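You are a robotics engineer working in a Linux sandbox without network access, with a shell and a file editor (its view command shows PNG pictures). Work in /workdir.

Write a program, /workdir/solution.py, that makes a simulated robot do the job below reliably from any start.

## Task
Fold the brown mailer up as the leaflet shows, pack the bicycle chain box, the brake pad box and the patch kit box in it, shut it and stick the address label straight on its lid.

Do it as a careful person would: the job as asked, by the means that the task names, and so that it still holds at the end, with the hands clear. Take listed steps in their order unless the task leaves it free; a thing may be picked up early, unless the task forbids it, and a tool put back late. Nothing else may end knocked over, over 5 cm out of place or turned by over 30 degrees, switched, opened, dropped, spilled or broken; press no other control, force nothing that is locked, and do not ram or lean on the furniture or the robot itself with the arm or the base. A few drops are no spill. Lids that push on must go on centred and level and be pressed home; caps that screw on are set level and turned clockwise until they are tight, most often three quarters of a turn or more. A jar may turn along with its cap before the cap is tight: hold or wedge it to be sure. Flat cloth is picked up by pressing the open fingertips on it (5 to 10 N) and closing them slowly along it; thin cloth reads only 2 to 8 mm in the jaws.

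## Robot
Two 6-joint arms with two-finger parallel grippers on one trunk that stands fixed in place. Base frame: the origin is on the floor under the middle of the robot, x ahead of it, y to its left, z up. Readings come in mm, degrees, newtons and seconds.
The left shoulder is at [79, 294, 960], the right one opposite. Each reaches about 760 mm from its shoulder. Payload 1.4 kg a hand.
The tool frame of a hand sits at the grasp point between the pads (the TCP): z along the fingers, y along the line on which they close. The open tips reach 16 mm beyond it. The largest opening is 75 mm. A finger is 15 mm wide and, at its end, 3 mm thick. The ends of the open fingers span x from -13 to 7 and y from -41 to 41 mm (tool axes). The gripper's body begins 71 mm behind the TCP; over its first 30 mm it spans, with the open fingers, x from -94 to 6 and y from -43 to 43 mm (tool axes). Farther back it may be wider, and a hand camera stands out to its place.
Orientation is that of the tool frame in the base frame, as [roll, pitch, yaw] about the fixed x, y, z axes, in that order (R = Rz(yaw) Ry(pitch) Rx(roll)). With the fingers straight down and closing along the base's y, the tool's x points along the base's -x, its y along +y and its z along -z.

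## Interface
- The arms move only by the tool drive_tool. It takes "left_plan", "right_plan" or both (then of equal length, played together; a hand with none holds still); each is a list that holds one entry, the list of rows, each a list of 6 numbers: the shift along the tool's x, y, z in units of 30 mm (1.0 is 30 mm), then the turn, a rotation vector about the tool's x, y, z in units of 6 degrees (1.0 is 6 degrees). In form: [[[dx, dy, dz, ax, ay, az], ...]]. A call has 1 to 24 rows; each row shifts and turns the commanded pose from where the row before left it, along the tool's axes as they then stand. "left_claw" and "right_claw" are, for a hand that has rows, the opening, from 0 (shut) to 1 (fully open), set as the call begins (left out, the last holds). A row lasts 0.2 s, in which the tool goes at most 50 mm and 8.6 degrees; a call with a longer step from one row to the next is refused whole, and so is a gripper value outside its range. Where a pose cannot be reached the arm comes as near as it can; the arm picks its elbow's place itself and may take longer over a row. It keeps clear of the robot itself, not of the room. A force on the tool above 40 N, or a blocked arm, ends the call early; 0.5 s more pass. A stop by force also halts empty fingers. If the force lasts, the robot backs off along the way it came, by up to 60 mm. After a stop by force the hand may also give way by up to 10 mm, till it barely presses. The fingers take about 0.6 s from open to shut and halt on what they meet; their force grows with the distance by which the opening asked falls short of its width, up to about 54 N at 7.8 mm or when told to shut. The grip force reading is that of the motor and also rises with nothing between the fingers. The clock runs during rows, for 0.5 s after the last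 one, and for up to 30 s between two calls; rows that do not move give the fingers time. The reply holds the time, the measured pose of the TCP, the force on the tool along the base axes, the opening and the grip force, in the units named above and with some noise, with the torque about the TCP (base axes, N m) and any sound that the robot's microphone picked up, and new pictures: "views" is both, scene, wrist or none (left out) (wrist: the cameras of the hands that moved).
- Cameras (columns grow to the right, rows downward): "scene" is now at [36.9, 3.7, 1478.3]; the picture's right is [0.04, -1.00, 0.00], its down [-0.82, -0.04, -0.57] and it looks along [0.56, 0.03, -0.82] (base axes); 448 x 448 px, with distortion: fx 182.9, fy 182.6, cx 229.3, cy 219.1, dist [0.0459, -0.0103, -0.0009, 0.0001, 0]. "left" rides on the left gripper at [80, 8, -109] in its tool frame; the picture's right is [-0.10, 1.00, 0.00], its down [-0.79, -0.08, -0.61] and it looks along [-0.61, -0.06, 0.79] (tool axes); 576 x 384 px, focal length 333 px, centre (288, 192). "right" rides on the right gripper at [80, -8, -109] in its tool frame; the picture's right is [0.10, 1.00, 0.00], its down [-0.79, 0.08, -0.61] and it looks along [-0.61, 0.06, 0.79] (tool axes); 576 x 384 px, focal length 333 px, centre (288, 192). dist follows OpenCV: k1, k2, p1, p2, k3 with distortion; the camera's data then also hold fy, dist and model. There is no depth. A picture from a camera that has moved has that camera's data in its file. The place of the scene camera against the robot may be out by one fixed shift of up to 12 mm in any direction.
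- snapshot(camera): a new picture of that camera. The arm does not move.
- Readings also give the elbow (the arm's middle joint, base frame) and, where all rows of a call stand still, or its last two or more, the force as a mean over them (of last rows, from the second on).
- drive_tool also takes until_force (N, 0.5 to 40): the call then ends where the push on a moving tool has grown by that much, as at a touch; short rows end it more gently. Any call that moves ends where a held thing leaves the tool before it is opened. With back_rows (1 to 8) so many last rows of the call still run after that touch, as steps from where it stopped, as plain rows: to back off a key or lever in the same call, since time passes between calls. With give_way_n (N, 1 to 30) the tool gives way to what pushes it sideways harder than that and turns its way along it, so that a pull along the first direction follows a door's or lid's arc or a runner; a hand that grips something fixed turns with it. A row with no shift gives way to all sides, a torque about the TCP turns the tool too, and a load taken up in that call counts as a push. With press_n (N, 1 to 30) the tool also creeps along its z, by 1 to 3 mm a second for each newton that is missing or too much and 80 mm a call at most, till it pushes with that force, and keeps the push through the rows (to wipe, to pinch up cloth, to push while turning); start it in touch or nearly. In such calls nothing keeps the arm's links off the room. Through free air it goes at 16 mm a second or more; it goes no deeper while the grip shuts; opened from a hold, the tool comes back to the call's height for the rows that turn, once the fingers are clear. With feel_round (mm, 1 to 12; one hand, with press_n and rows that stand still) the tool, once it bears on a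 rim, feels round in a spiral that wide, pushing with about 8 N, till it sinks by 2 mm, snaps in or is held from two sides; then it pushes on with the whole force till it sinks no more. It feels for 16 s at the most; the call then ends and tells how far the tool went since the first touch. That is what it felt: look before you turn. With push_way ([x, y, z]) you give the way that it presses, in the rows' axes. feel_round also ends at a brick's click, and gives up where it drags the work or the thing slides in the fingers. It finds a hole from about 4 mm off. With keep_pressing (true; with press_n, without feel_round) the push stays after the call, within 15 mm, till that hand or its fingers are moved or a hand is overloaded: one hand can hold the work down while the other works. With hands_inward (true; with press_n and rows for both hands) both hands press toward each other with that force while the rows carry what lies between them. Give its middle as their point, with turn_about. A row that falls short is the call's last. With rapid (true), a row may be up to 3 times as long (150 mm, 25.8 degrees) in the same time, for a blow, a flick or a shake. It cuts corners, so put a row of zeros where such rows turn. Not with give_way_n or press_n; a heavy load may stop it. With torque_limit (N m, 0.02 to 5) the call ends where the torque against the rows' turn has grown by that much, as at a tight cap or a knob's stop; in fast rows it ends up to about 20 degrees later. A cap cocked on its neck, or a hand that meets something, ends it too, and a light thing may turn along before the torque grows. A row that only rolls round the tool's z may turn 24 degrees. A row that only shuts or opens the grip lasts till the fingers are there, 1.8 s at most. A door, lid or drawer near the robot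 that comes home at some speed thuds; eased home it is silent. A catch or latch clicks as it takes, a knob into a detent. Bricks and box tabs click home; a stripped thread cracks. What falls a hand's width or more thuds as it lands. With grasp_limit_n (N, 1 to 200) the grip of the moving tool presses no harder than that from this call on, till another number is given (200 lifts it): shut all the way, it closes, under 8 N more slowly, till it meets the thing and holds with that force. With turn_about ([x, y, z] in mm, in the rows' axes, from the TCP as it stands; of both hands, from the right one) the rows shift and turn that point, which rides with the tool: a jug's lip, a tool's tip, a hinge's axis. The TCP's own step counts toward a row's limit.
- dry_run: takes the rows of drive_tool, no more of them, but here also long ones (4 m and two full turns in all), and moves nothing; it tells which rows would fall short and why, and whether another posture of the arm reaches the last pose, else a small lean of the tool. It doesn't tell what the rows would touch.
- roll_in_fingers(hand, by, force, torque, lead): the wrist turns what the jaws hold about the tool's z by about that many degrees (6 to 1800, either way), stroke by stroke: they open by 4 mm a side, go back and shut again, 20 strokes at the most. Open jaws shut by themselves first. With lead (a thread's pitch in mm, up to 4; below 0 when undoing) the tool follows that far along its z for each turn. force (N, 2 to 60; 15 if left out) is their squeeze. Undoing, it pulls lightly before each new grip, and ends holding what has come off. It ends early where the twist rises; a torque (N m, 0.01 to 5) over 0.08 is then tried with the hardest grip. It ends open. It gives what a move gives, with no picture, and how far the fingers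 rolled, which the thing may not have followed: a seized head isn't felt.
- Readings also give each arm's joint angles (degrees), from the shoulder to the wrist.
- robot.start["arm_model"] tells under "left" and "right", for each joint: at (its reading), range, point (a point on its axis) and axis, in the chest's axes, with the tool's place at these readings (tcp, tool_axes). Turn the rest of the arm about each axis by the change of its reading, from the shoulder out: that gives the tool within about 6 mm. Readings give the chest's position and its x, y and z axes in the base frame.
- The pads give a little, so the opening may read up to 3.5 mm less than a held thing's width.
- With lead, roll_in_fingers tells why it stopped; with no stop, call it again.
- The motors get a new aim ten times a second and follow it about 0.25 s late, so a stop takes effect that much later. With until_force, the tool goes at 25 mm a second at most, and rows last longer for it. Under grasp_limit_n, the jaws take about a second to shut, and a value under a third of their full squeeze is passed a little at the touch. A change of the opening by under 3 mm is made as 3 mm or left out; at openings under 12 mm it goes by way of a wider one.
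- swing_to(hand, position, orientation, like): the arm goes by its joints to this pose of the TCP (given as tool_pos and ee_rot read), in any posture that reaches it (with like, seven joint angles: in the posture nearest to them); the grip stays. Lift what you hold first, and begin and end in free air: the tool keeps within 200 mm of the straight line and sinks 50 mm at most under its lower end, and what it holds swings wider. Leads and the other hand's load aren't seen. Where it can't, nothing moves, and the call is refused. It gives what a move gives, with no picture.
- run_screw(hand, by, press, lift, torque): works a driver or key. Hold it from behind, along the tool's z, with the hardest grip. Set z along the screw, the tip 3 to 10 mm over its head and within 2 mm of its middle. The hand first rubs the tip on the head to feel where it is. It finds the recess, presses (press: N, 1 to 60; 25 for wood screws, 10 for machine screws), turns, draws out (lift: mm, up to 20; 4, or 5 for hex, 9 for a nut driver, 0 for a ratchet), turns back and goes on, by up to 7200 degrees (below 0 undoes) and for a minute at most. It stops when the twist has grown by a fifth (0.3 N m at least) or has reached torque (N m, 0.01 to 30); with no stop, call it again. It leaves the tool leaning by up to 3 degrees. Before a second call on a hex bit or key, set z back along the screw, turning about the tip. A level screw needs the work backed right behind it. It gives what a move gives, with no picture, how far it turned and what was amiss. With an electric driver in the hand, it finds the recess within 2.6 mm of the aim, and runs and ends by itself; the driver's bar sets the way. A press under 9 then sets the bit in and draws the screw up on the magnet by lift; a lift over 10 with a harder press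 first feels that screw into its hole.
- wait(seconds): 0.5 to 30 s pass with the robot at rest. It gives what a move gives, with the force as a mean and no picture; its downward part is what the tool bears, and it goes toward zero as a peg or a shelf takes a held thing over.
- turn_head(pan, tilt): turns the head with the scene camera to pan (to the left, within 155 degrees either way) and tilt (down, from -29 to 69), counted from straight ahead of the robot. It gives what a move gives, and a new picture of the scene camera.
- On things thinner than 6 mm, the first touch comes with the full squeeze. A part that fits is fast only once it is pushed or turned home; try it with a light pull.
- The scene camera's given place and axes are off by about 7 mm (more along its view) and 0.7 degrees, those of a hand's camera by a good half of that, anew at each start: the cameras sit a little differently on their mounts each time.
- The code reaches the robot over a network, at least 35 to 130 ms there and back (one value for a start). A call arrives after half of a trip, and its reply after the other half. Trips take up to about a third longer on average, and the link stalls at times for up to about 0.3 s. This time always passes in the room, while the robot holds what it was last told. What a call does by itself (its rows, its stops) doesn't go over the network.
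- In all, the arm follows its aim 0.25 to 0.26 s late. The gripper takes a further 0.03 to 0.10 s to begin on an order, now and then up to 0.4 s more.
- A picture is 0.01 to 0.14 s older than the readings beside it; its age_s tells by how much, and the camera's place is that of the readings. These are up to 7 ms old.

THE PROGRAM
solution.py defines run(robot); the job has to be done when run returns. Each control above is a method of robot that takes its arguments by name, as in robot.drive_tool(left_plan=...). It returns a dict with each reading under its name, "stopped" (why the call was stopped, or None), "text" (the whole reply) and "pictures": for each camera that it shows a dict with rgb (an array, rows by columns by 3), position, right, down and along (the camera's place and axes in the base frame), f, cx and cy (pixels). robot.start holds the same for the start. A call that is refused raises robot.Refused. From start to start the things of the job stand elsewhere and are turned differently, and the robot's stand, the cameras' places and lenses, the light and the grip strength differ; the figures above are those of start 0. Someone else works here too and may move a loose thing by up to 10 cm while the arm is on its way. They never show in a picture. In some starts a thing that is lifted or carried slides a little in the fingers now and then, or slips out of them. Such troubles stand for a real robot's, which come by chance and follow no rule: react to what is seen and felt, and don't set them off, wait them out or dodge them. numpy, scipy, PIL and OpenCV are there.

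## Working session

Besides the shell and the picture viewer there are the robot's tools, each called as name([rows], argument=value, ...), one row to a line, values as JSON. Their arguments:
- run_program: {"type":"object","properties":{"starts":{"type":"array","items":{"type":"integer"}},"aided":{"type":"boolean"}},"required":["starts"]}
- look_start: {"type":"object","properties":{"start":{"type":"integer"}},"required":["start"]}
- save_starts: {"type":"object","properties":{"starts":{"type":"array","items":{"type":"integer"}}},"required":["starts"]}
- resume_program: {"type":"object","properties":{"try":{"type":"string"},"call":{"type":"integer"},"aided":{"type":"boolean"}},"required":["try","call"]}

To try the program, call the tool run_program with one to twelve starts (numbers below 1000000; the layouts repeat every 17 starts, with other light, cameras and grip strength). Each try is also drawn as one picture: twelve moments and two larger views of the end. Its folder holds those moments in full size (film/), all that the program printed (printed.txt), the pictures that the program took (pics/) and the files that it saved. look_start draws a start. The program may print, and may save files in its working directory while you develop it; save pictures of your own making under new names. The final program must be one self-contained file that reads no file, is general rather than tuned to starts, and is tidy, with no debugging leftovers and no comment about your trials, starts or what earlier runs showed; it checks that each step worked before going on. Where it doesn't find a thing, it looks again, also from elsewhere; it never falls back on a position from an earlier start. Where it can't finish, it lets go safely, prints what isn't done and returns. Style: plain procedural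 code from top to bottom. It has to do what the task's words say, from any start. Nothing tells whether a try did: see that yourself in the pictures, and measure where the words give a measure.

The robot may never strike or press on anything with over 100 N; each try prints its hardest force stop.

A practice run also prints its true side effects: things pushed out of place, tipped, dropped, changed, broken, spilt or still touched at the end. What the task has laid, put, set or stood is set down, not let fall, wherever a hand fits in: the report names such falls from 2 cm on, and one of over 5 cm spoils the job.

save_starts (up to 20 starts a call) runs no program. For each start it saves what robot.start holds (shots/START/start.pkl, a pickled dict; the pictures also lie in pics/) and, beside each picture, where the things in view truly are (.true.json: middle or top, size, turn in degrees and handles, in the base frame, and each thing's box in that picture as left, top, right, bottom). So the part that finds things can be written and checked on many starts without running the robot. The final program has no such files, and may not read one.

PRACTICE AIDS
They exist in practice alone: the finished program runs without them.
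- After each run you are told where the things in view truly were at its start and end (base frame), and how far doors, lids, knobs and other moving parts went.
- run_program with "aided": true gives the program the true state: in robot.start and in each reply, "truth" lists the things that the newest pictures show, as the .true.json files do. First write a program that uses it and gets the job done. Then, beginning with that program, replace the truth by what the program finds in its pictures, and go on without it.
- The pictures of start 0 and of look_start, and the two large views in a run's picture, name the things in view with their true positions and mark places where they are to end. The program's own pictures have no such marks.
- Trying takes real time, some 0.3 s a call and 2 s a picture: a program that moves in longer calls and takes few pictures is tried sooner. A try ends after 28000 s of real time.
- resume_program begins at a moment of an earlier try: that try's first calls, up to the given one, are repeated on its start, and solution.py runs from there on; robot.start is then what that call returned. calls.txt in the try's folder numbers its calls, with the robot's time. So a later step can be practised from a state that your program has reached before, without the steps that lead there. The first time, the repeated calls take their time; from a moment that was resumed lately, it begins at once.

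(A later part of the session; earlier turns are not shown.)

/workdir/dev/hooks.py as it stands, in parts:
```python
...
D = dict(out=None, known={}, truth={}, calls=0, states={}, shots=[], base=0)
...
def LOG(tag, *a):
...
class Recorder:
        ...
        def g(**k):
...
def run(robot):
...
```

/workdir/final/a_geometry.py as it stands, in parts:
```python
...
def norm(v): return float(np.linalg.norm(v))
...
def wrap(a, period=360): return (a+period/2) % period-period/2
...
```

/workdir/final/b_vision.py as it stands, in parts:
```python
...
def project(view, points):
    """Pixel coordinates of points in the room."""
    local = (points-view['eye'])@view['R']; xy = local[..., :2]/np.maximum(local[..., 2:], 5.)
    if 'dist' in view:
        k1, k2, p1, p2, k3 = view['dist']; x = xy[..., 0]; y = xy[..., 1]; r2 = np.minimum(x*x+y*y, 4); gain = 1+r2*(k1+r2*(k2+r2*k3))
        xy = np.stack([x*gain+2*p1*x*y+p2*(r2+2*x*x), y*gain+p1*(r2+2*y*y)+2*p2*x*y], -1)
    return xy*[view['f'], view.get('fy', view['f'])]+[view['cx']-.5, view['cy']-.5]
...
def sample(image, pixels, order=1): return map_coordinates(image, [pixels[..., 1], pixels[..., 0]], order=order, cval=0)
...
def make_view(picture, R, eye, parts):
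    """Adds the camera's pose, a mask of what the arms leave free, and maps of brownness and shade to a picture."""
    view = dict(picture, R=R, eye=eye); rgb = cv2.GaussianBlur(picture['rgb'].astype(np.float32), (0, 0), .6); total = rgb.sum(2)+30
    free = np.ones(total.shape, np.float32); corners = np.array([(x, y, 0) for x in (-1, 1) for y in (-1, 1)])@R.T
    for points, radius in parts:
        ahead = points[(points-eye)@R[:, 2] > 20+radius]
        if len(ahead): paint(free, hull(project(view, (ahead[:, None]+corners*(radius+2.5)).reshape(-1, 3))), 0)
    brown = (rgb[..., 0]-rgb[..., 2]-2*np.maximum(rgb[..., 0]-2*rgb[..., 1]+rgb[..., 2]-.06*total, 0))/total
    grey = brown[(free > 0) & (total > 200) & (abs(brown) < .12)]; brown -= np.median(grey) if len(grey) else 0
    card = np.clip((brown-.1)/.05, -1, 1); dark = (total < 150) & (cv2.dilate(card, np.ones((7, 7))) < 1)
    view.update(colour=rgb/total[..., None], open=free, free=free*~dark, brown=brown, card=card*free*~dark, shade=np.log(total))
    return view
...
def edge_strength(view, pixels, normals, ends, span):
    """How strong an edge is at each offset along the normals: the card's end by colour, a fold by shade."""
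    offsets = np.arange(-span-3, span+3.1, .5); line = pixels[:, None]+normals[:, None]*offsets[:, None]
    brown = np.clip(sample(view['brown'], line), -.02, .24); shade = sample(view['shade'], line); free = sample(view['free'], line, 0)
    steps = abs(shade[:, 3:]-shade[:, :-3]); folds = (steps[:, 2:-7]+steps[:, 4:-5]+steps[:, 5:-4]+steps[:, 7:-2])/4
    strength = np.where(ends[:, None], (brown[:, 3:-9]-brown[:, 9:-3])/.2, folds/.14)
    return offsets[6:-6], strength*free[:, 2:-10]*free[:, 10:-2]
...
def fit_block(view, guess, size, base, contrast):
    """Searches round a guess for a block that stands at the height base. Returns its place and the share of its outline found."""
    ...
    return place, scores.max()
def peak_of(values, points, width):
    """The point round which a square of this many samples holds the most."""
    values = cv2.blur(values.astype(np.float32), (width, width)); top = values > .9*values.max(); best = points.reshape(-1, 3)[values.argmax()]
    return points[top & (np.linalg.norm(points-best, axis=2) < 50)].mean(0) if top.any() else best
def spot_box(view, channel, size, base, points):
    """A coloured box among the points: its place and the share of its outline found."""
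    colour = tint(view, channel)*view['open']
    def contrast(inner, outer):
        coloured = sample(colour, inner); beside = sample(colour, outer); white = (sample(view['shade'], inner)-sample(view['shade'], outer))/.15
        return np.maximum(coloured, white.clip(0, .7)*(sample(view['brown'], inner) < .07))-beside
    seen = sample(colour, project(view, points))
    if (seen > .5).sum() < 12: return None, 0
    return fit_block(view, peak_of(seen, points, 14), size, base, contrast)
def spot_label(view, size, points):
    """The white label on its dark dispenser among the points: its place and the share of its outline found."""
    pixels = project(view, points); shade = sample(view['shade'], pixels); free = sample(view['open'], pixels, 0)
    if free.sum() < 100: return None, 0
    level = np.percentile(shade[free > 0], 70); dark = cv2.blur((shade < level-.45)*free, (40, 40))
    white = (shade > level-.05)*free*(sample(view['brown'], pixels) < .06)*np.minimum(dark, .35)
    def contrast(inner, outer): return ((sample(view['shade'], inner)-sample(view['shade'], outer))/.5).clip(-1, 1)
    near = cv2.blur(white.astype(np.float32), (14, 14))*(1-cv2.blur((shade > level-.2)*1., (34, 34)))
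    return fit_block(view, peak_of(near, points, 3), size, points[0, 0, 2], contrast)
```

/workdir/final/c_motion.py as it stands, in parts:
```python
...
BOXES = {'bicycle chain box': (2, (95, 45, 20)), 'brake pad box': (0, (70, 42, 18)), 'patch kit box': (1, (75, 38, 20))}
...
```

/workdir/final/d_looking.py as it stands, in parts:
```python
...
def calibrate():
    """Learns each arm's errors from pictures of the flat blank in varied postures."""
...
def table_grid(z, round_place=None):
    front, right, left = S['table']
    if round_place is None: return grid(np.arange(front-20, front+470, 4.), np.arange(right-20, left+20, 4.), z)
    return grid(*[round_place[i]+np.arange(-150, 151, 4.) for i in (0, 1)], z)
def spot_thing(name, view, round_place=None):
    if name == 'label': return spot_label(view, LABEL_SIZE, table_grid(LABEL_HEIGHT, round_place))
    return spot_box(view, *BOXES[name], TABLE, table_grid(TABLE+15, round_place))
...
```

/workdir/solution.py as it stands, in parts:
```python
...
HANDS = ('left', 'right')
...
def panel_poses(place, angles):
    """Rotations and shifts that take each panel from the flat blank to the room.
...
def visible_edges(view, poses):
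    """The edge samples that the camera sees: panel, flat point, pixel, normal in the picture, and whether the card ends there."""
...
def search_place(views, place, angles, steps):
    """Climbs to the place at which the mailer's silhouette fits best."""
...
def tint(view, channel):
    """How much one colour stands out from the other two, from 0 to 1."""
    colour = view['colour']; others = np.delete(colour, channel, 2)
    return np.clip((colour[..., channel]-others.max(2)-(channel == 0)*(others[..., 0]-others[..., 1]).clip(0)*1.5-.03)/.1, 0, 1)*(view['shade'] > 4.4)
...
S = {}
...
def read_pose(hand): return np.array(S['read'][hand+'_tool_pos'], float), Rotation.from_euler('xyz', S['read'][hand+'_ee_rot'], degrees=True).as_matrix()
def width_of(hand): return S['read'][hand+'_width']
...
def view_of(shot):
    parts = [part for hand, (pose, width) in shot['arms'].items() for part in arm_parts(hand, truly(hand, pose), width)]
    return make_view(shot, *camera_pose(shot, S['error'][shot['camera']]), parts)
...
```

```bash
        hand = a[0]; a = (hand[0], got(hand, *[x for x in a[1:2] if isinstance(x, np.ndarray)]).round(), (-np.array(S['read'][hand+'_wrist_force'])@axes_for(hand)).round(), 'w%.0f' % width_of(hand))+tuple(x for x in a[1:] if not isinstance(x, np.ndarray))
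        if D['known'] and not tag.startswith('@@'):
            old = dict(D['known']); S['robot'].snapshot(camera=hand); t = D['truth']['brown mailer']
            extra = ' '.join('%s=%d' % (k, round(v)) for k, v in D['known'].items() if abs(v-old.get(k, 0)) > 1.5)+' B%s t%d' % ((true_place()-S['place']+D.get('gauge', 0)).round().astype(int), t['tilt'])
    if tag == 'look' and D['known']: D['gauge'] = S['place']-true_place()
    print(D['base']+D['calls'], tag, *map(fmt, a), extra, file=D['out'], flush=True)
class Recorder:
    def __init__(s, robot): s.r = robot; s.start = robot.start; s.Refused = robot.Refused
    def __getattr__(s, n):
        def g(**k):
            D['states'][D['base']+D['calls']] = keep = pickle.dumps({k: v for k, v in S.items() if k != 'robot'})
            r = getattr(s.r, n)(**k); D['calls'] += 1; T = r.get('truth')
            if n == 'snapshot':
                if T:
                    now = {''.join(w[0] for w in t['name'].split()[2:]): t['now'] for t in T if 'now' in t and t['name'].startswith('brown')}
                    D['fresh'] = set(now) | (D['fresh'] if D.get('last', -9) > D['calls']-6 else set()); D['last'] = D['calls']; D['known'].update(now); D['truth'].update({t['name']: t for t in T})
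                pic = dict(r['pictures'][k['camera']]); pic['rgb'] = cv2.imencode('.webp', pic['rgb'], [cv2.IMWRITE_WEBP_QUALITY, 101])[1]
                D['shots'].append(dict(call=D['base']+D['calls'], camera=k['camera'], pic=pic, known=dict(D['known']), truth=T, by=[f.name for f in traceback.extract_stack()[-5:-1]]))
            else:
                for l in r['text'].split('\n'):
                    if any(w in l for w in ('short', 'click', 'thud', 'topped', 'sound')): print(D['base']+D['calls'], '!!', l[-90:], file=D['out'], flush=True)
            return r
        return g
def again(robot, run, call):
    S.update(pickle.loads(pickle.load(open('/workdir/runs/%s/states.pkl' % run, 'rb'))[call])); S['robot'] = robot; D['base'] = call
    if 'time' in robot.start: S['read'] = robot.start
job = globals().get('run')
def run(robot):
    D['out'] = open('out.txt', 'w'); t0 = time.time(); c0 = time.process_time()
    try: globals().get('main', job)(Recorder(robot))
    except Exception: print(traceback.format_exc()[-700:], file=D['out'])
    finally:
        D['states'][D['base']+D['calls']] = pickle.dumps({k: v for k, v in S.items() if k != 'robot'})
        print('END calls', D['calls'], 'sim', S['read']['time'], 'real %d cpu %d' % (time.time()-t0, time.process_time()-c0), file=D['out'], flush=True)
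        pickle.dump(D['states'], open('states.pkl', 'wb')); pickle.dump(D['shots'], open('shots.pkl', 'wb'))
E
cat > mk.sh <<'E'
cd /workdir; cat final/[a-z]_*.py "$@" dev/hooks.py > solution.py; python3 -m py_compile solution.py
E
cat > dev/f1.py <<'E'
def main(robot):
    begin(robot); park(*HANDS); S['read'] = robot.turn_head(pan=0, tilt=58); find_mailer(); find_things(list(BOXES)+['label']); calibrate(); look()
    for name in S['things']: hand = 'right' if name == 'label' else nearer_hand(S['things'][name]); look_at(hand, name); park(hand)
E
sh mk.sh dev/f1.py; cat > tmp/t1.py <<'E'
exec(open('/workdir/solution.py').read()); import json,glob,sys; D['out']=sys.stdout
class R: pass
for s in range(17):
    st=pickle.load(open(f'/workdir/shots/{s}/start.pkl','rb')); r=R(); r.start=st; begin(r); T={}
    for f in glob.glob(f'/workdir/shots/{s}/pics/*.true.json'):
        J=json.load(open(f)); J=J if isinstance(J,list) else J.get('things',J); T.update({t['name']:t for t in J})
    sh=lambda c: dict(st['pictures'][c],camera=c,arms={h:(read_pose(h),75) for h in HANDS}); v=view_of(sh('scene')); S['table']=table_edges(v); o=[]
    for n in list(BOXES)+['label']:
        b=[(*spot_thing(n,w),c) for c,w in (('s',v),('l',view_of(sh('left'))),('r',view_of(sh('right'))))]; t=T.get(n if n!='label' else 'address label')
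        o.append(' '.join('%s%.1f:%d' % (c,q,norm(p[:2]-t['centre'][:2])) for p,q,c in b if q>.35 and t).ljust(24))
    print(s,S['table'],*o,sep='|')
E
python3 tmp/t1.py
```

```text
0|[ 350. -636.  314.]|r0.6:17                 |                        |s0.7:8 r0.6:10          |                        
1|[ 250. -324.  626.]|s0.6:2 l0.6:15          |r0.5:42                 |s0.7:10 r0.6:14         |s0.5:17 l0.4:592 r0.6:12
2|[ 352. -204.  746.]|s0.6:45 l0.5:14         |                        |                        |l0.4:601                
3|[ 362. -348.  602.]|s0.8:18 l0.7:23         |s0.8:15 l0.5:36         |                        |s1.0:12                 
4|[ 292. -596.  354.]|s0.4:16 l0.8:8          |                        |s0.4:13 r0.7:10         |s0.6:252                
5|[ 312. -356.  594.]|s0.4:22 l0.7:16         |s0.8:17 l0.9:12         |r0.4:17                 |s0.4:373 l0.4:18        
6|[ 364. -424.  526.]|s0.4:46 l0.5:14         |s0.7:21                 |s0.6:26 r0.8:3          |s1.0:34 l0.4:672        
7|[ 270. -264.  686.]|s0.6:17 l0.7:9          |                        |s0.6:26 r0.6:3          |                        
8|[ 294. -408.  542.]|s0.8:8                  |s0.8:11                 |r0.5:14                 |s1.0:12 l0.5:681        
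9|[ 306. -600.  350.]|                        |s0.8:8 l0.8:17 r0.4:935 |s0.4:536 l0.4:19        |l0.7:33                 
10|[ 306. -340.  610.]|                        |l0.7:29                 |r0.4:29                 |                        
11|[ 314. -688.  262.]|l0.4:8                  |                        |s0.4:15 r0.7:21         |                        
12|[ 302. -620.  330.]|                        |l0.4:39                 |s0.6:2 r0.5:5           |                        
13|[ 302. -632.  318.]|                        |                        |s0.4:54 l0.4:17 r0.4:9  |                        
14|[ 260. -184.  766.]|s0.4:54 l0.8:5          |s0.5:45 l0.5:11         |                        |s0.4:363 l0.4:18 r0.4:15
15|[ 296. -620.  330.]|s0.6:17 l0.6:4          |r0.7:22                 |s0.7:3 r0.9:13          |s0.4:282                
16|[ 300. -412.  538.]|s0.5:3                  |s0.8:7                  |r0.5:18                 |s1.0:10 l0.5:692        
```

run_program(starts=[1,6,15], aided=true)

```text
start 1: the program ran to its end; ended at 42 s after 27 calls; force stops 0; side effects: none; picture: runs/079_start1/film.png
truly, at the start (base frame, mm): brown mailer middle [370.0, -9.0, 751.0], turned -98.0 degrees; bicycle chain box middle [367.0, 281.0, 760.0], turned -141.0 degrees; brown mailer inside top [374.0, -10.0, 753.0], turned -98.0 degrees; brake pad box middle [512.0, 241.0, 759.0], turned -166.0 degrees; patch kit box middle [328.0, -309.0, 760.0], turned 170.0 degrees; address label middle [419.0, -367.0, 826.0], turned -91.0 degrees; brown mailer left front ear middle [311.0, 106.0, 751.0], turned to -0.0 degrees (shut 90.0, open 0.0); brown mailer left outer wall middle [386.0, 105.0, 751.0], turned to -0.0 degrees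 (shut 90.0, open 0.0); brown mailer left wall top middle [391.0, 136.0, 751.0], turned to -0.0 degrees (shut 90.0, open 0.0); brown mailer left inner wall middle [395.0, 166.0, 751.0], turned to -0.0 degrees (shut 90.0, open 0.0); brown mailer right outer wall middle [353.0, -124.0, 751.0], turned to -0.0 degrees (shut 90.0, open 0.0); brown mailer right front ear middle [281.0, -104.0, 751.0], turned to -0.0 degrees (shut 90.0, open 0.0); brown mailer right wall top middle [349.0, -155.0, 751.0], turned to -0.0 degrees (shut 90.0, open 0.0); brown mailer right inner wall middle [345.0, -185.0, 751.0], turned to -0.0 degrees (shut 90.0, open 0.0); brown mailer front wall middle [294.0, 1.0, 751.0], turned to 0.0 degrees (shut 90.0, open 0.0); brown mailer left back ear middle [459.0, 85.0, 751.0], turned to 0.0 degrees (shut 90.0, open 0.0)
truly, at the end (base frame, mm): brown mailer middle [370.0, -9.0, 751.0], turned -98.0 degrees; bicycle chain box middle [367.0, 281.0, 760.0], turned -141.0 degrees; brown mailer inside top [374.0, -10.0, 753.0], turned -98.0 degrees; brake pad box middle [512.0, 241.0, 759.0], turned -166.0 degrees; patch kit box middle [328.0, -309.0, 760.0], turned 170.0 degrees; address label middle [419.0, -367.0, 826.0], turned -91.0 degrees; brown mailer right inner wall middle [345.0, -185.0, 751.0], turned to -0.0 degrees (shut 90.0, open 0.0); brown mailer right wall top middle [349.0, -155.0, 751.0], turned to -0.0 degrees (shut 90.0, open 0.0); brown mailer right front ear middle [281.0, -104.0, 751.0], turned to -0.0 degrees (shut 90.0, open 0.0); brown mailer left front ear middle [311.0, 106.0, 751.0], turned to -0.0 degrees (shut 90.0, open 0.0); brown mailer left inner wall middle [395.0, 166.0, 751.0], turned to -0.0 degrees (shut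 90.0, open 0.0); brown mailer right outer wall middle [353.0, -124.0, 751.0], turned to -0.0 degrees (shut 90.0, open 0.0); label feeder middle [472.0, -369.0, 787.0], turned -91.0 degrees; brown mailer left wall top middle [391.0, 136.0, 751.0], turned to -0.0 degrees (shut 90.0, open 0.0); brown mailer left outer wall middle [386.0, 105.0, 751.0], turned to -0.0 degrees (shut 90.0, open 0.0); brown mailer right back ear middle [429.0, -125.0, 751.0], turned to 0.0 degrees (shut 90.0, open 0.0)
truly, parts that move: brown mailer left front ear turns from 90 (shut) to 0 (open) degrees: -0 at the start, -0 to -0 on the way, -0 at the end; brown mailer left outer wall turns from 90 (shut) to 0 (open) degrees: -0 at the start, -0 to -0 on the way, -0 at the end; brown mailer left wall top turns from 90 (shut) to 0 (open) degrees: -0 at the start, -0 to -0 on the way, -0 at the end; brown mailer left inner wall turns from 90 (shut) to 0 (open) degrees: -0 at the start, -0 to -0 on the way, -0 at the end; brown mailer right outer wall turns from 90 (shut) to 0 (open) degrees: -0 at the start, -0 to -0 on the way, -0 at the end; brown mailer right front ear turns from 90 (shut) to 0 (open) degrees: -0 at the start, -0 to -0 on the way, -0 at the end; brown mailer right wall top turns from 90 (shut) to 0 (open) degrees: -0 at the start, -0 to -0 on the way, -0 at the end; brown mailer right inner wall turns from 90 (shut) to 0 (open) degrees: -0 at the start, -0 to -0 on the way, -0 at the end

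start 6: the program ran to its end; ended at 95 s after 61 calls; force stops 0; side effects: none; picture: runs/079_start6/film.png
truly, at the start (base frame, mm): brown mailer middle [541.0, 146.0, 751.0], turned 138.0 degrees; bicycle chain box middle [530.0, 422.0, 760.0], turned -112.0 degrees; brown mailer inside top [538.0, 143.0, 753.0], turned 138.0 degrees; brake pad box middle [626.0, 315.0, 759.0], turned -103.0 degrees; patch kit box middle [444.0, -169.0, 760.0], turned -140.0 degrees; address label middle [648.0, -226.0, 826.0], turned -87.0 degrees; paint shaker start button middle [483.0, 670.0, 910.0], slid to -0.0 (shut 0.0, open 3.0); brown mailer right inner wall middle [409.0, 263.0, 751.0], turned to -0.0 degrees (shut 90.0, open 0.0); shaker hood middle [561.0, 740.0, 1065.0], turned to -0.0 degrees (shut 0.0, open 100.0); brown mailer right wall top middle [431.0, 243.0, 751.0], turned to -0.0 degrees (shut 90.0, open 0.0); shaker carriage middle [590.0, 740.0, 971.0], slid to 0.0 (shut -12.0, open 12.0); brown mailer right outer wall middle [454.0, 223.0, 751.0], turned to -0.0 degrees (shut 90.0, open 0.0)
truly, at the end (base frame, mm): brown mailer middle [541.0, 146.0, 751.0], turned 138.0 degrees; bicycle chain box middle [530.0, 422.0, 760.0], turned -112.0 degrees; brown mailer inside top [538.0, 143.0, 753.0], turned 138.0 degrees; brake pad box middle [626.0, 315.0, 759.0], turned -103.0 degrees; patch kit box middle [444.0, -169.0, 760.0], turned -140.0 degrees; address label middle [648.0, -226.0, 826.0], turned -87.0 degrees; brown mailer right inner wall middle [409.0, 263.0, 751.0], turned to -0.0 degrees (shut 90.0, open 0.0); brown mailer right wall top middle [431.0, 243.0, 751.0], turned to -0.0 degrees (shut 90.0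, open 0.0); brown mailer right back ear middle [412.0, 160.0, 751.0], turned to 0.0 degrees (shut 90.0, open 0.0); brown mailer right outer wall middle [454.0, 223.0, 751.0], turned to -0.0 degrees (shut 90.0, open 0.0); brown mailer right lid wing middle [367.0, 97.0, 751.0], turned to 0.0 degrees (shut 90.0, open 0.0); brown mailer right front ear middle [511.0, 272.0, 751.0], turned to -0.0 degrees (shut 90.0, open 0.0); brown mailer tuck flap middle [393.0, -20.0, 751.0], turned to -0.0 degrees (shut 90.0, open 0.0); brown mailer back wall middle [490.0, 89.0, 751.0], turned to -0.0 degrees (shut 90.0, open 0.0); brown mailer lid middle [440.0, 33.0, 751.0], turned to -0.0 degrees (shut 90.0, open 0.0); brown mailer front wall middle [591.0, 203.0, 751.0], turned to 0.0 degrees (shut 90.0, open 0.0)
truly, parts that move: paint shaker start button slides from 0 (shut) to 3 (open) mm: -0 at the start, -0 to -0 on the way, -0 at the end; brown mailer right inner wall turns from 90 (shut) to 0 (open) degrees: -0 at the start, -0 to -0 on the way, -0 at the end; shaker hood turns from 0 (shut) to 100 (open) degrees: -0 at the start, -0 to -0 on the way, -0 at the end; brown mailer right wall top turns from 90 (shut) to 0 (open) degrees: -0 at the start, -0 to -0 on the way, -0 at the end; shaker carriage slides from -12 (shut) to 12 (open) mm: 0 at the start, 0 to 0 on the way, 0 at the end; brown mailer right outer wall turns from 90 (shut) to 0 (open) degrees: -0 at the start, -0 to -0 on the way, -0 at the end; brown mailer right back ear turns from 90 (shut) to 0 (open) degrees: 0 at the start, 0 to 0 on the way, 0 at the end; brown mailer right lid wing turns from 90 (shut) to 0 (open) degrees: 0 at the start, 0 to 0 on the way, 0 at the end

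start 15: the program ran to its end; ended at 93 s after 60 calls; force stops 0; side effects: none; picture: runs/079_start15/film.png
truly, at the start (base frame, mm): brown mailer middle [424.0, 14.0, 751.0], turned -76.0 degrees; bicycle chain box middle [395.0, 282.0, 760.0], turned -135.0 degrees; brown mailer inside top [428.0, 15.0, 753.0], turned -76.0 degrees; brake pad box middle [511.0, 257.0, 759.0], turned -126.0 degrees; patch kit box middle [389.0, -343.0, 760.0], turned 155.0 degrees; address label middle [590.0, -299.0, 826.0], turned -68.0 degrees; brown mailer left front ear middle [325.0, 99.0, 751.0], turned to -0.0 degrees (shut 90.0, open 0.0); brown mailer right front ear middle [377.0, -107.0, 751.0], turned to -0.0 degrees (shut 90.0, open 0.0); brown mailer left outer wall middle [396.0, 127.0, 751.0], turned to -0.0 degrees (shut 90.0, open 0.0); brown mailer left wall top middle [388.0, 157.0, 751.0], turned to -0.0 degrees (shut 90.0, open 0.0); brown mailer left inner wall middle [381.0, 186.0, 751.0], turned to -0.0 degrees (shut 90.0, open 0.0); brown mailer front wall middle [350.0, -5.0, 751.0], turned to 0.0 degrees (shut 90.0, open 0.0); brown mailer right outer wall middle [453.0, -98.0, 751.0], turned to -0.0 degrees (shut 90.0, open 0.0); brown mailer right wall top middle [460.0, -128.0, 751.0], turned to -0.0 degrees (shut 90.0, open 0.0); brown mailer left back ear middle [471.0, 135.0, 751.0], turned to 0.0 degrees (shut 90.0, open 0.0); brown mailer right inner wall middle [467.0, -157.0, 751.0], turned to -0.0 degrees (shut 90.0, open 0.0)
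truly, at the end (base frame, mm): brown mailer middle [424.0, 14.0, 751.0], turned -76.0 degrees; bicycle chain box middle [395.0, 282.0, 760.0], turned -135.0 degrees; brown mailer inside top [428.0, 15.0, 753.0], turned -76.0 degrees; brake pad box middle [511.0, 257.0, 759.0], turned -126.0 degrees; patch kit box middle [389.0, -343.0, 760.0], turned 155.0 degrees; address label middle [590.0, -299.0, 826.0], turned -68.0 degrees; brown mailer left inner wall middle [381.0, 186.0, 751.0], turned to -0.0 degrees (shut 90.0, open 0.0); brown mailer left wall top middle [388.0, 157.0, 751.0], turned to -0.0 degrees (shut 90.0, open 0.0); brown mailer left front ear middle [325.0, 99.0, 751.0], turned to -0.0 degrees (shut 90.0, open 0.0); brown mailer right front ear middle [377.0, -107.0, 751.0], turned to -0.0 degrees (shut 90.0, open 0.0); brown mailer left outer wall middle [396.0, 127.0, 751.0], turned to -0.0 degrees (shut 90.0, open 0.0); brown mailer right inner wall middle [467.0, -157.0, 751.0], turned to -0.0 degrees (shut 90.0, open 0.0); brown mailer right wall top middle [460.0, -128.0, 751.0], turned to -0.0 degrees (shut 90.0, open 0.0); brown mailer left back ear middle [471.0, 135.0, 751.0], turned to 0.0 degrees (shut 90.0, open 0.0); brown mailer right outer wall middle [453.0, -98.0, 751.0], turned to -0.0 degrees (shut 90.0, open 0.0); brown mailer front wall middle [350.0, -5.0, 751.0], turned to 0.0 degrees (shut 90.0, open 0.0)
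truly, parts that move: brown mailer left front ear turns from 90 (shut) to 0 (open) degrees: -0 at the start, -0 to -0 on the way, -0 at the end; brown mailer right front ear turns from 90 (shut) to 0 (open) degrees: -0 at the start, -0 to -0 on the way, -0 at the end; brown mailer left outer wall turns from 90 (shut) to 0 (open) degrees: -0 at the start, -0 to -0 on the way, -0 at the end; brown mailer left wall top turns from 90 (shut) to 0 (open) degrees: -0 at the start, -0 to -0 on the way, -0 at the end; brown mailer left inner wall turns from 90 (shut) to 0 (open) degrees: -0 at the start, -0 to -0 on the way, -0 at the end; brown mailer front wall turns from 90 (shut) to 0 (open) degrees: 0 at the start, 0 to 0 on the way, 0 at the end; brown mailer right outer wall turns from 90 (shut) to 0 (open) degrees: -0 at the start, -0 to -0 on the way, -0 at the end; brown mailer right wall top turns from 90 (shut) to 0 (open) degrees: -0 at the start, -0 to -0 on the way, -0 at the end
```

```bash
cd /workdir; for d in $(ls -d runs/*/ | tail -3); do echo $d; grep -v " cal " $d/out.txt | cut -c1-330; grep " cal " $d/out.txt | awk '{printf "%s ",$3}'; echo; done
```

```text
runs/079_start1/
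4 found [367.6 -16.6 -98.7] [ 248. -512. 438.] 0.90 at [368. -17. -99.] err [-2.4 -7.6 -0.7] 
5 things scene [0.54 0.77 0.00 0.38] 
6 things left [0.54 0.77 0.00 0.38] 
7 things right [0.54 0.77 0.00 0.41] 
11 things left [0.63 0.77 0.00 0.41] 
15 things right [0.63 0.77 0.00 0.57] 
18 things left [0.63 0.77 0.00 0.57] 
21 things right [0.63 0.77 0.00 0.57] 
24 things left [0.63 0.77 0.00 0.57] 
27 things right [0.63 0.77 0.00 0.57] 
rk(*HANDS); S['read'] = robot.turn_head(pan=0, tilt=58); find_mailer(); find_things(list(BOXES)+['label']); calibrate(); look()
                                                                                            ~~~~~~~~~~~^^^^^^^^^^^^^^^^^^^^^^^
  File "solution.py", line 599, in find_things
    require(min(best.values()) > .35, 'not found: '+', '.join(name for name in names if best[name] <= .35))
    ~~~~~~~^^^^^^^^^^^^^^^^^^^^^^^^^^^^^^^^^^^^^^^^^^^^^^^^^^^^^^^^^^^^^^^^^^^^^^^^^^^^^^^^^^^^^^^^^^^^^^^^
  File "solution.py", line 307, in require
    if not condition: raise RuntimeError(trouble)
                      ^^^^^^^^^^^^^^^^^^^^^^^^^^^
RuntimeError: not found: patch kit box

END calls 27 sim 41.5 real 55 cpu 6

runs/079_start15/
4 found [419.1 20.8 -75.3] [ 296. -548. 402.] 0.89 at [419.  21. -75.] err [-4.9  6.8  0.7] 
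5 things scene [0.42 0.77 0.00 0.93] 
6 things left [0.42 0.77 0.00 0.93] 
7 things right [0.42 0.77 0.00 0.93] 
11 things left [0.70 0.77 0.00 0.93] 
15 things right [0.70 0.77 0.87 0.93] 
37 mount left [74 0 74 0 75 0 40] [-0. -0. -0.2 -1.2 -4.6 -0.9] 1.2 
59 mount right [75 0 75 0 75 0 40] [ 0. -0.1 0.1 1.4 -0.8 -0. ] 53.3 
60 errors {'left': array([ 0. , 0. , 0. , 0. , 0. , 0. , -0. , -0. , -0.2, -1.2, -4.6, -0.9, 0. , 0. , 0. ]), 'right': array([ 0.2, -0.2, -0. , -1. , -1. , -0.8, -0. , -0.1, 0.1, 1.5, -0.8, 0. , -2.2, 0.5, -0.1]), 'scene': array([ 0.6, -0.1, 0.1, 5.6, -2.1, -13.2])} [429.6 17.9 -75.3] 
(pan=0, tilt=58); find_mailer(); find_things(list(BOXES)+['label']); calibrate(); look()
                                                                                                                                ~~~~~~~~~^^
  File "solution.py", line 549, in calibrate
    require(min(good.count(hand) for hand in HANDS) >= 3, 'the cameras could not be calibrated on the blank')
    ~~~~~~~^^^^^^^^^^^^^^^^^^^^^^^^^^^^^^^^^^^^^^^^^^^^^^^^^^^^^^^^^^^^^^^^^^^^^^^^^^^^^^^^^^^^^^^^^^^^^^^^^^
  File "solution.py", line 307, in require
    if not condition: raise RuntimeError(trouble)
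                      ^^^^^^^^^^^^^^^^^^^^^^^^^^^
RuntimeError: the cameras could not be calibrated on the blank

END calls 60 sim 92.7 real 113 cpu 12
0.15 0.11 0.18 0.18 0.11 0.13 0.00 0.57 0.48 0.61 0.49 0.49 0.40 0.47 0.88 0.15 0.11 0.18 0.18 0.11 0.16 0.00 0.57 0.48 0.61 0.49 0.47 0.40 0.47 0.88 
runs/079_start6/
4 found [420. 487. 26.4] [ 364. -432. 518.] 0.00 at [420. 487.  26.] err [-121.   341.  -111.6] 
7 found [ 537.7 144.5 -221.1] [ 364. -424. 526.] 0.79 at [ 538.  145. -221.] err [-3.3 -1.5  0.9] 
10 things scene [0.38 0.71 0.53 0.98] 
11 things left [0.41 0.71 0.53 0.98] 
12 things right [0.41 0.71 0.70 0.98] 
16 things left [0.57 0.71 0.70 0.98] 
38 mount left [74 0 74 0 74 0 40] [ 0. 0. -0.1 -0.7 0.6 3.3] 1.1 
38 route right [0 6 1] -13.2 
41 route right [0 1] 4.5 
47 route right [0 1] 15.1 
50 route right [0 1] 10.8 
60 mount right [74 0 74 0 74 0 40] [-0. -0.1 0.5 -1.3 0.7 1.4] 1.3 
61 errors {'left': array([ 0. , 0. , 0. , 0. , 0. , 0. , 0. , 0. , -0.1, -0.7, 0.6, 3.3, 0. , 0. , 0. ]), 'right': array([ 0. , 0. , 0. , 0. , 0. , 0. , -0. , -0.1, 0.5, -1.3, 0.7, 1.4, 0. , 0. , 0. ]), 'scene': array([ -0.5, -0.3, 0.2, 0.3, -0.1, -12.6])} [ 537.5 146.2 -221.2] 
(pan=0, tilt=58); find_mailer(); find_things(list(BOXES)+['label']); calibrate(); look()
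                                                                                                                                ~~~~~~~~~^^
  File "solution.py", line 549, in calibrate
    require(min(good.count(hand) for hand in HANDS) >= 3, 'the cameras could not be calibrated on the blank')
    ~~~~~~~^^^^^^^^^^^^^^^^^^^^^^^^^^^^^^^^^^^^^^^^^^^^^^^^^^^^^^^^^^^^^^^^^^^^^^^^^^^^^^^^^^^^^^^^^^^^^^^^^^
  File "solution.py", line 307, in require
    if not condition: raise RuntimeError(trouble)
                      ^^^^^^^^^^^^^^^^^^^^^^^^^^^
RuntimeError: the cameras could not be calibrated on the blank

END calls 61 sim 94.4 real 121 cpu 18
0.10 0.02 0.09 0.16 0.00 0.10 0.04 0.09 0.08 0.11 0.27 0.00 0.20 0.07 0.79 0.10 0.02 0.09 0.16 0.00 0.04 0.04 0.09 0.08 0.11 0.27 0.02 0.22 0.07 0.78 
```

```bash
cd /workdir
cat > dev/off.py <<'E'
import glob,sys
for f in sorted(glob.glob('/workdir/final/[a-z]_*.py'))+['/workdir/dev/hooks.py']: exec(compile(open(f).read(),f,'exec'))
D['out']=sys.stdout
def load(run):
    d=glob.glob('/workdir/runs/%s'%run)[0]; D['St']=pickle.load(open(d+'/states.pkl','rb')); D['Sh']=pickle.load(open(d+'/shots.pkl','rb')); return D['Sh']
def state(call): S.update(pickle.loads(D['St'][call]))
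def shot(s,keep=False):
    st=pickle.loads(D['St'][s['call']-1])
    if not keep: S.update(st)
    old=S['read']; S['read']=st['read']; r=dict(s['pic'],rgb=cv2.imdecode(s['pic']['rgb'],1),camera=s['camera'],arms={h:(read_pose(h),width_of(h)) for h in HANDS}); S['read']=old; return r
def draw(view,place=None,ang=None,mask=True):
    im=view['rgb'][...,::-1].copy()
    if mask: im[view['free']==0]=im[view['free']==0]//4*3+np.uint8([50,0,0])
    if place is not None:
        _,_,px,n,ends=visible_edges(view,panel_poses(place,ang))
        for p,e in zip(px,ends): cv2.circle(im,tuple(np.rint(p*16).astype(int)),14,(0,255,0) if e else (0,0,255),-1,cv2.LINE_AA,4)
    return im[::-1,::-1] if 'dist' not in view else cv2.resize(im[110:302,80:368],None,fx=2,fy=2)
def sheet(ims,cols=3,scale=.7):
    ims=list(ims); ims+=[0*ims[0]]*(-len(ims)%cols); cv2.imwrite('/workdir/tmp/a.png',cv2.resize(np.vstack([np.hstack(ims[i:i+cols]) for i in range(0,len(ims),cols)]),None,fx=scale,fy=scale,interpolation=cv2.INTER_AREA))
E
python3 - <<'E'
exec(open('/workdir/dev/off.py').read()); ims=[]
Sh=load('079_start1'); ims+=[draw(view_of(shot(Sh[i]))) for i in (1,3,5)]
v=view_of(shot(Sh[5])); g=v['colour']; m=(g[...,1]-g[...,0]>.1); print(np.median(g[m],0),np.median(v['shade'][m]),tint(v,1)[m].mean())
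for run in('079_start15','079_start6'):
    Sh=[s for s in load(run) if 'calibrate' in s['by']]
    for i in (0,5,7):
        v=view_of(shot(Sh[i])); pl=search_place([v],S['place'],S['angles'],(16,8,4,2)); print(pl-S['place']); ims.append(draw(v,pl,S['angles']))
sheet(ims)
E
```

```text
[0.2 0.4 0.2] 5.448992 0.9851005
[  4.  -10.   -2.4]
[ 28. -38.   4.]
[ 14.  -14.    0.8]
[10.  0.  0.]
[ 0.   0.  -4.8]
[-4.   8.  -3.2]
```

View /workdir/tmp/a.png

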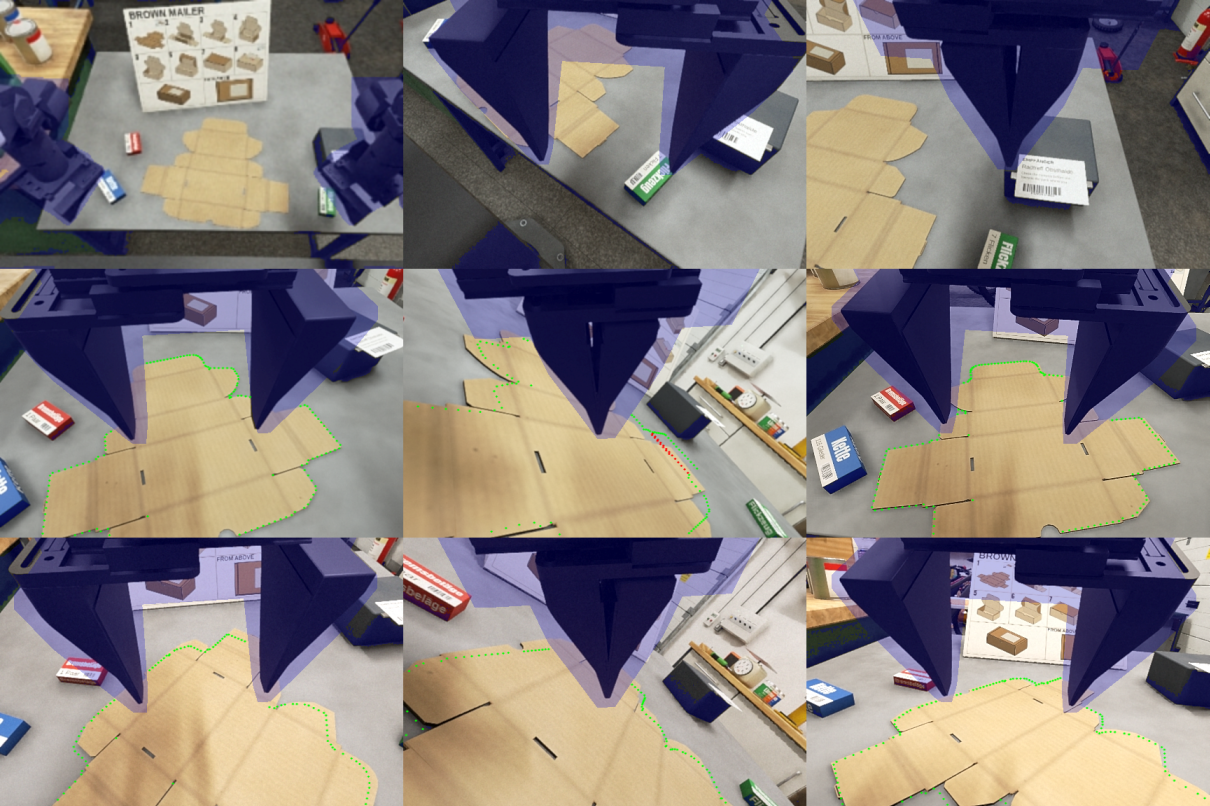

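```bash
cd /workdir; python3 - <<'E'
s=open('final/b_vision.py').read()
s=s.replace("grey = brown[(free > 0) & (total > 200) & (abs(brown) < .12)]; brown -= np.median(grey) if len(grey) else 0",
"grey = brown[(free > 0) & (total > 230) & (abs(brown) < .08)]; brown -= np.percentile(grey, 40) if len(grey) > 500 else 0")
s=s.replace("card = np.clip((brown-.1)/.05, -1, 1)","card = np.clip((brown-.065)/.035, -1, 1)")
s=s.replace("np.clip(sample(view['brown'], line), -.02, .24)","np.clip(sample(view['brown'], line), -.02, .26)").replace("(brown[:, 3:-9]-brown[:, 9:-3])/.2,","(brown[:, 3:-9]-brown[:, 9:-3])/.12,")
s=s.replace("(sample(view['brown'], inner) < .07)","(sample(view['brown'], inner) < .05)")
a=s.index('def peak_of'); b=s.index('def spot_box')
s=s[:a]+'''def peaks_of(values, points, width):
    """The three points round which a square of this many samples holds the most."""
    values = cv2.blur(values.astype(np.float32), (width, width)); peaks = []
    while len(peaks) < 3 and values.max() > .03:
        distance = np.linalg.norm(points-points.reshape(-1, 3)[values.argmax()], axis=2)
        peaks.append(points[(values > .8*values.max()) & (distance < 50)].mean(0)); values[distance < 90] = 0
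    return peaks
def best_of(fits): return max(fits, key=lambda fit: fit[1], default=(None, 0))
'''+s[b:]
s=s.replace('''    seen = sample(colour, project(view, points))
    if (seen > .5).sum() < 12: return None, 0
    return fit_block(view, peak_of(seen, points, 14), size, base, contrast)''','''    return best_of(fit_block(view, peak, size, base, contrast) for peak in peaks_of(sample(colour, project(view, points)), points, 14))''')
s=s.replace("np.minimum(dark, .35)","np.minimum(dark*3, 1)").replace("    return fit_block(view, peak_of(near, points, 3), size, points[0, 0, 2], contrast)","    return best_of(fit_block(view, peak, size, points[0, 0, 2], contrast) for peak in peaks_of(near, points, 3))")
open('final/b_vision.py','w').write(s)
s=open('final/d_looking.py').read()
s=s.replace("np.arange(front-20, front+470, 4.), np.arange(right-20, left+20, 4.)","np.arange(front-10, front+470, 4.), np.arange(right, left-10, 4.)")
open('final/d_looking.py','w').write(s)
E
cat > tmp/t2.py <<'E'
exec(open('/workdir/dev/off.py').read()); ims=[]
for run in('079_start1','079_start15','079_start6'):
    Sh=load(run)
    for s in [s for s in Sh if 'find_things' in s['by']][:5]:
        v=view_of(shot(s)); T={t['name']:t for t in s['truth']}; o=[]
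        for n in list(BOXES)+['label']:
            p,q=spot_thing(n,v); t=T.get(n if n!='label' else 'address label'); o.append(('%.2f:%s'%(q,'%d,%d'%(norm(p[:2]-t['centre'][:2]),wrap(p[2]-t['yaw'],180)) if t else '?') if q>.2 else '').ljust(14))
        print(run[4:],s['camera'][0],*o)
    C=[s for s in Sh if 'calibrate' in s['by']]
    if not C: continue
    shots=[shot(s) for s in C]; state(C[0]['call']-1); it=iter(shots); shoot=lambda c: next(it); travel=grip=park=lambda *a,**k:0
    L=LOG; rec=[]; LOG=lambda t,*a: rec.append('%.2f'%a[0]) if t=='cal' else L(t,*a)
    try: calibrate()
    except RuntimeError as e: print(e)
    LOG=L; print(*rec); print(np.sqrt(np.diag(S['doubt'])))
E
python3 tmp/t2.py
```

```text
start1 s 0.54:4,-4      0.76:8,0       0.41:13,-7     0.43:625,-22  
start1 l 0.33:38,-86    0.46:2,1       0.48:26,11     0.30:180,77   
start1 r 0.21:34,37                    0.63:6,0       0.42:9,0      
start1 l 0.63:2,0       0.64:2,0                      0.31:383,-29  
start1 r                               0.34:58,-54    0.56:6,-1     
start15 s 0.44:52,-60    0.76:8,3                      0.93:7,1      
start15 l 0.32:1,-2      0.36:5,-1      0.43:20,0      0.54:705,-24  
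start15 r                               0.39:5,0                     
start15 l 0.70:5,-2      0.43:2,-2                     0.29:265,31   
start15 r                0.28:830,30    0.87:5,0       0.26:228,69   
0 mount left [74 0 74 0 75 0 40] [-0. -0. -0.2 -1.2 -4.6 -0.9] 1.2 
0 mount right [75 0 75 0 75 0 40] [ 0. -0.1 0.1 1.4 -0.8 -0. ] 53.3 
0 errors {'left': array([-0.5, 0.2, 0. , 0.3, 0.4, 2. , -0.3, 0.2, -0.1, -0.6, -5.2, -0.6, 2.2, 2.4, 0.3]), 'right': array([ 0. , 0.5, -0.2, -1.8, -1.1, -0.7, 0.3, -0.4, 0. , 1. , -0.1, -0.6, -3.8, -1.9, 1.7]), 'scene': array([ 0.6, -0.1, 0.1, 4.1, -2. , -13.3])} [428. 18. -75.4] 
0.89 0.89 0.92 0.93 0.94 0.89 0.86 0.92 0.93 0.96 0.96 0.90 0.91 0.17 0.94 0.89 0.89 0.92 0.93 0.94 0.89 0.86 0.92 0.93 0.96 0.96 0.91 0.91 0.87 0.94
[0.4 0.4 0.5 0.4 0.2 0.4 0.2 0.2 0.2 0.5 0.6 0.5 3.9 3.1 1.7 0.4 0.4 0.4 0.3 0.2 0.4 0.2 0.2 0.2 0.5 0.6 0.5 3.8 3.1 1.7 0.4 0.4 0.4 4.9 5.9 4.2 3.6 3.8 0.4]
start6 s 0.38:53,63     0.71:4,1       0.53:9,2       0.98:7,0      
start6 l 0.31:67,-83                                  0.30:633,61   
start6 r                               0.69:6,1       0.50:329,87   
start6 l 0.57:21,-1                                   0.42:171,-41  
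0 mount left [74 0 74 0 74 0 40] [ 0. 0. -0.1 -0.7 0.6 3.3] 1.1 
0 mount right [74 0 74 0 74 0 40] [-0. -0.1 0.5 -1.3 0.7 1.4] 1.3 
0 errors {'left': array([-0.6, -0. , 0.6, 1.7, -0.8, 0.2, 0. , 0.3, 0. , -0.7, 0.1, 3.3, 3.4, 0.4, 0. ]), 'right': array([ 0.2, 0.7, -0.3, 0.4, 1.1, -0.4, -0.7, -0.6, 0.3, 0.2, 1.9, 2.3, -3.7, -0.5, 0.2]), 'scene': array([ -0.7, -0.3, 0.6, 1. , 0.3, -12.2])} [ 536. 146.3 -221.6] 
0.90 0.73 0.93 0.83 0.86 0.87 0.76 0.88 0.90 0.91 0.92 0.91 0.15 0.27 0.94 0.90 0.73 0.93 0.83 0.86 0.87 0.77 0.88 0.91 0.92 0.92 0.91 0.13 0.25 0.94
[0.4 0.3 0.4 0.4 0.2 0.4 0.2 0.2 0.2 0.5 0.6 0.5 3.8 3.1 1.8 0.4 0.4 0.6 0.5 0.2 0.4 0.2 0.3 0.2 0.5 0.7 0.5 3.9 3.1 2.6 0.3 0.4 0.4 4.8 5.5 4.3 3.7 3.9 0.5]
```

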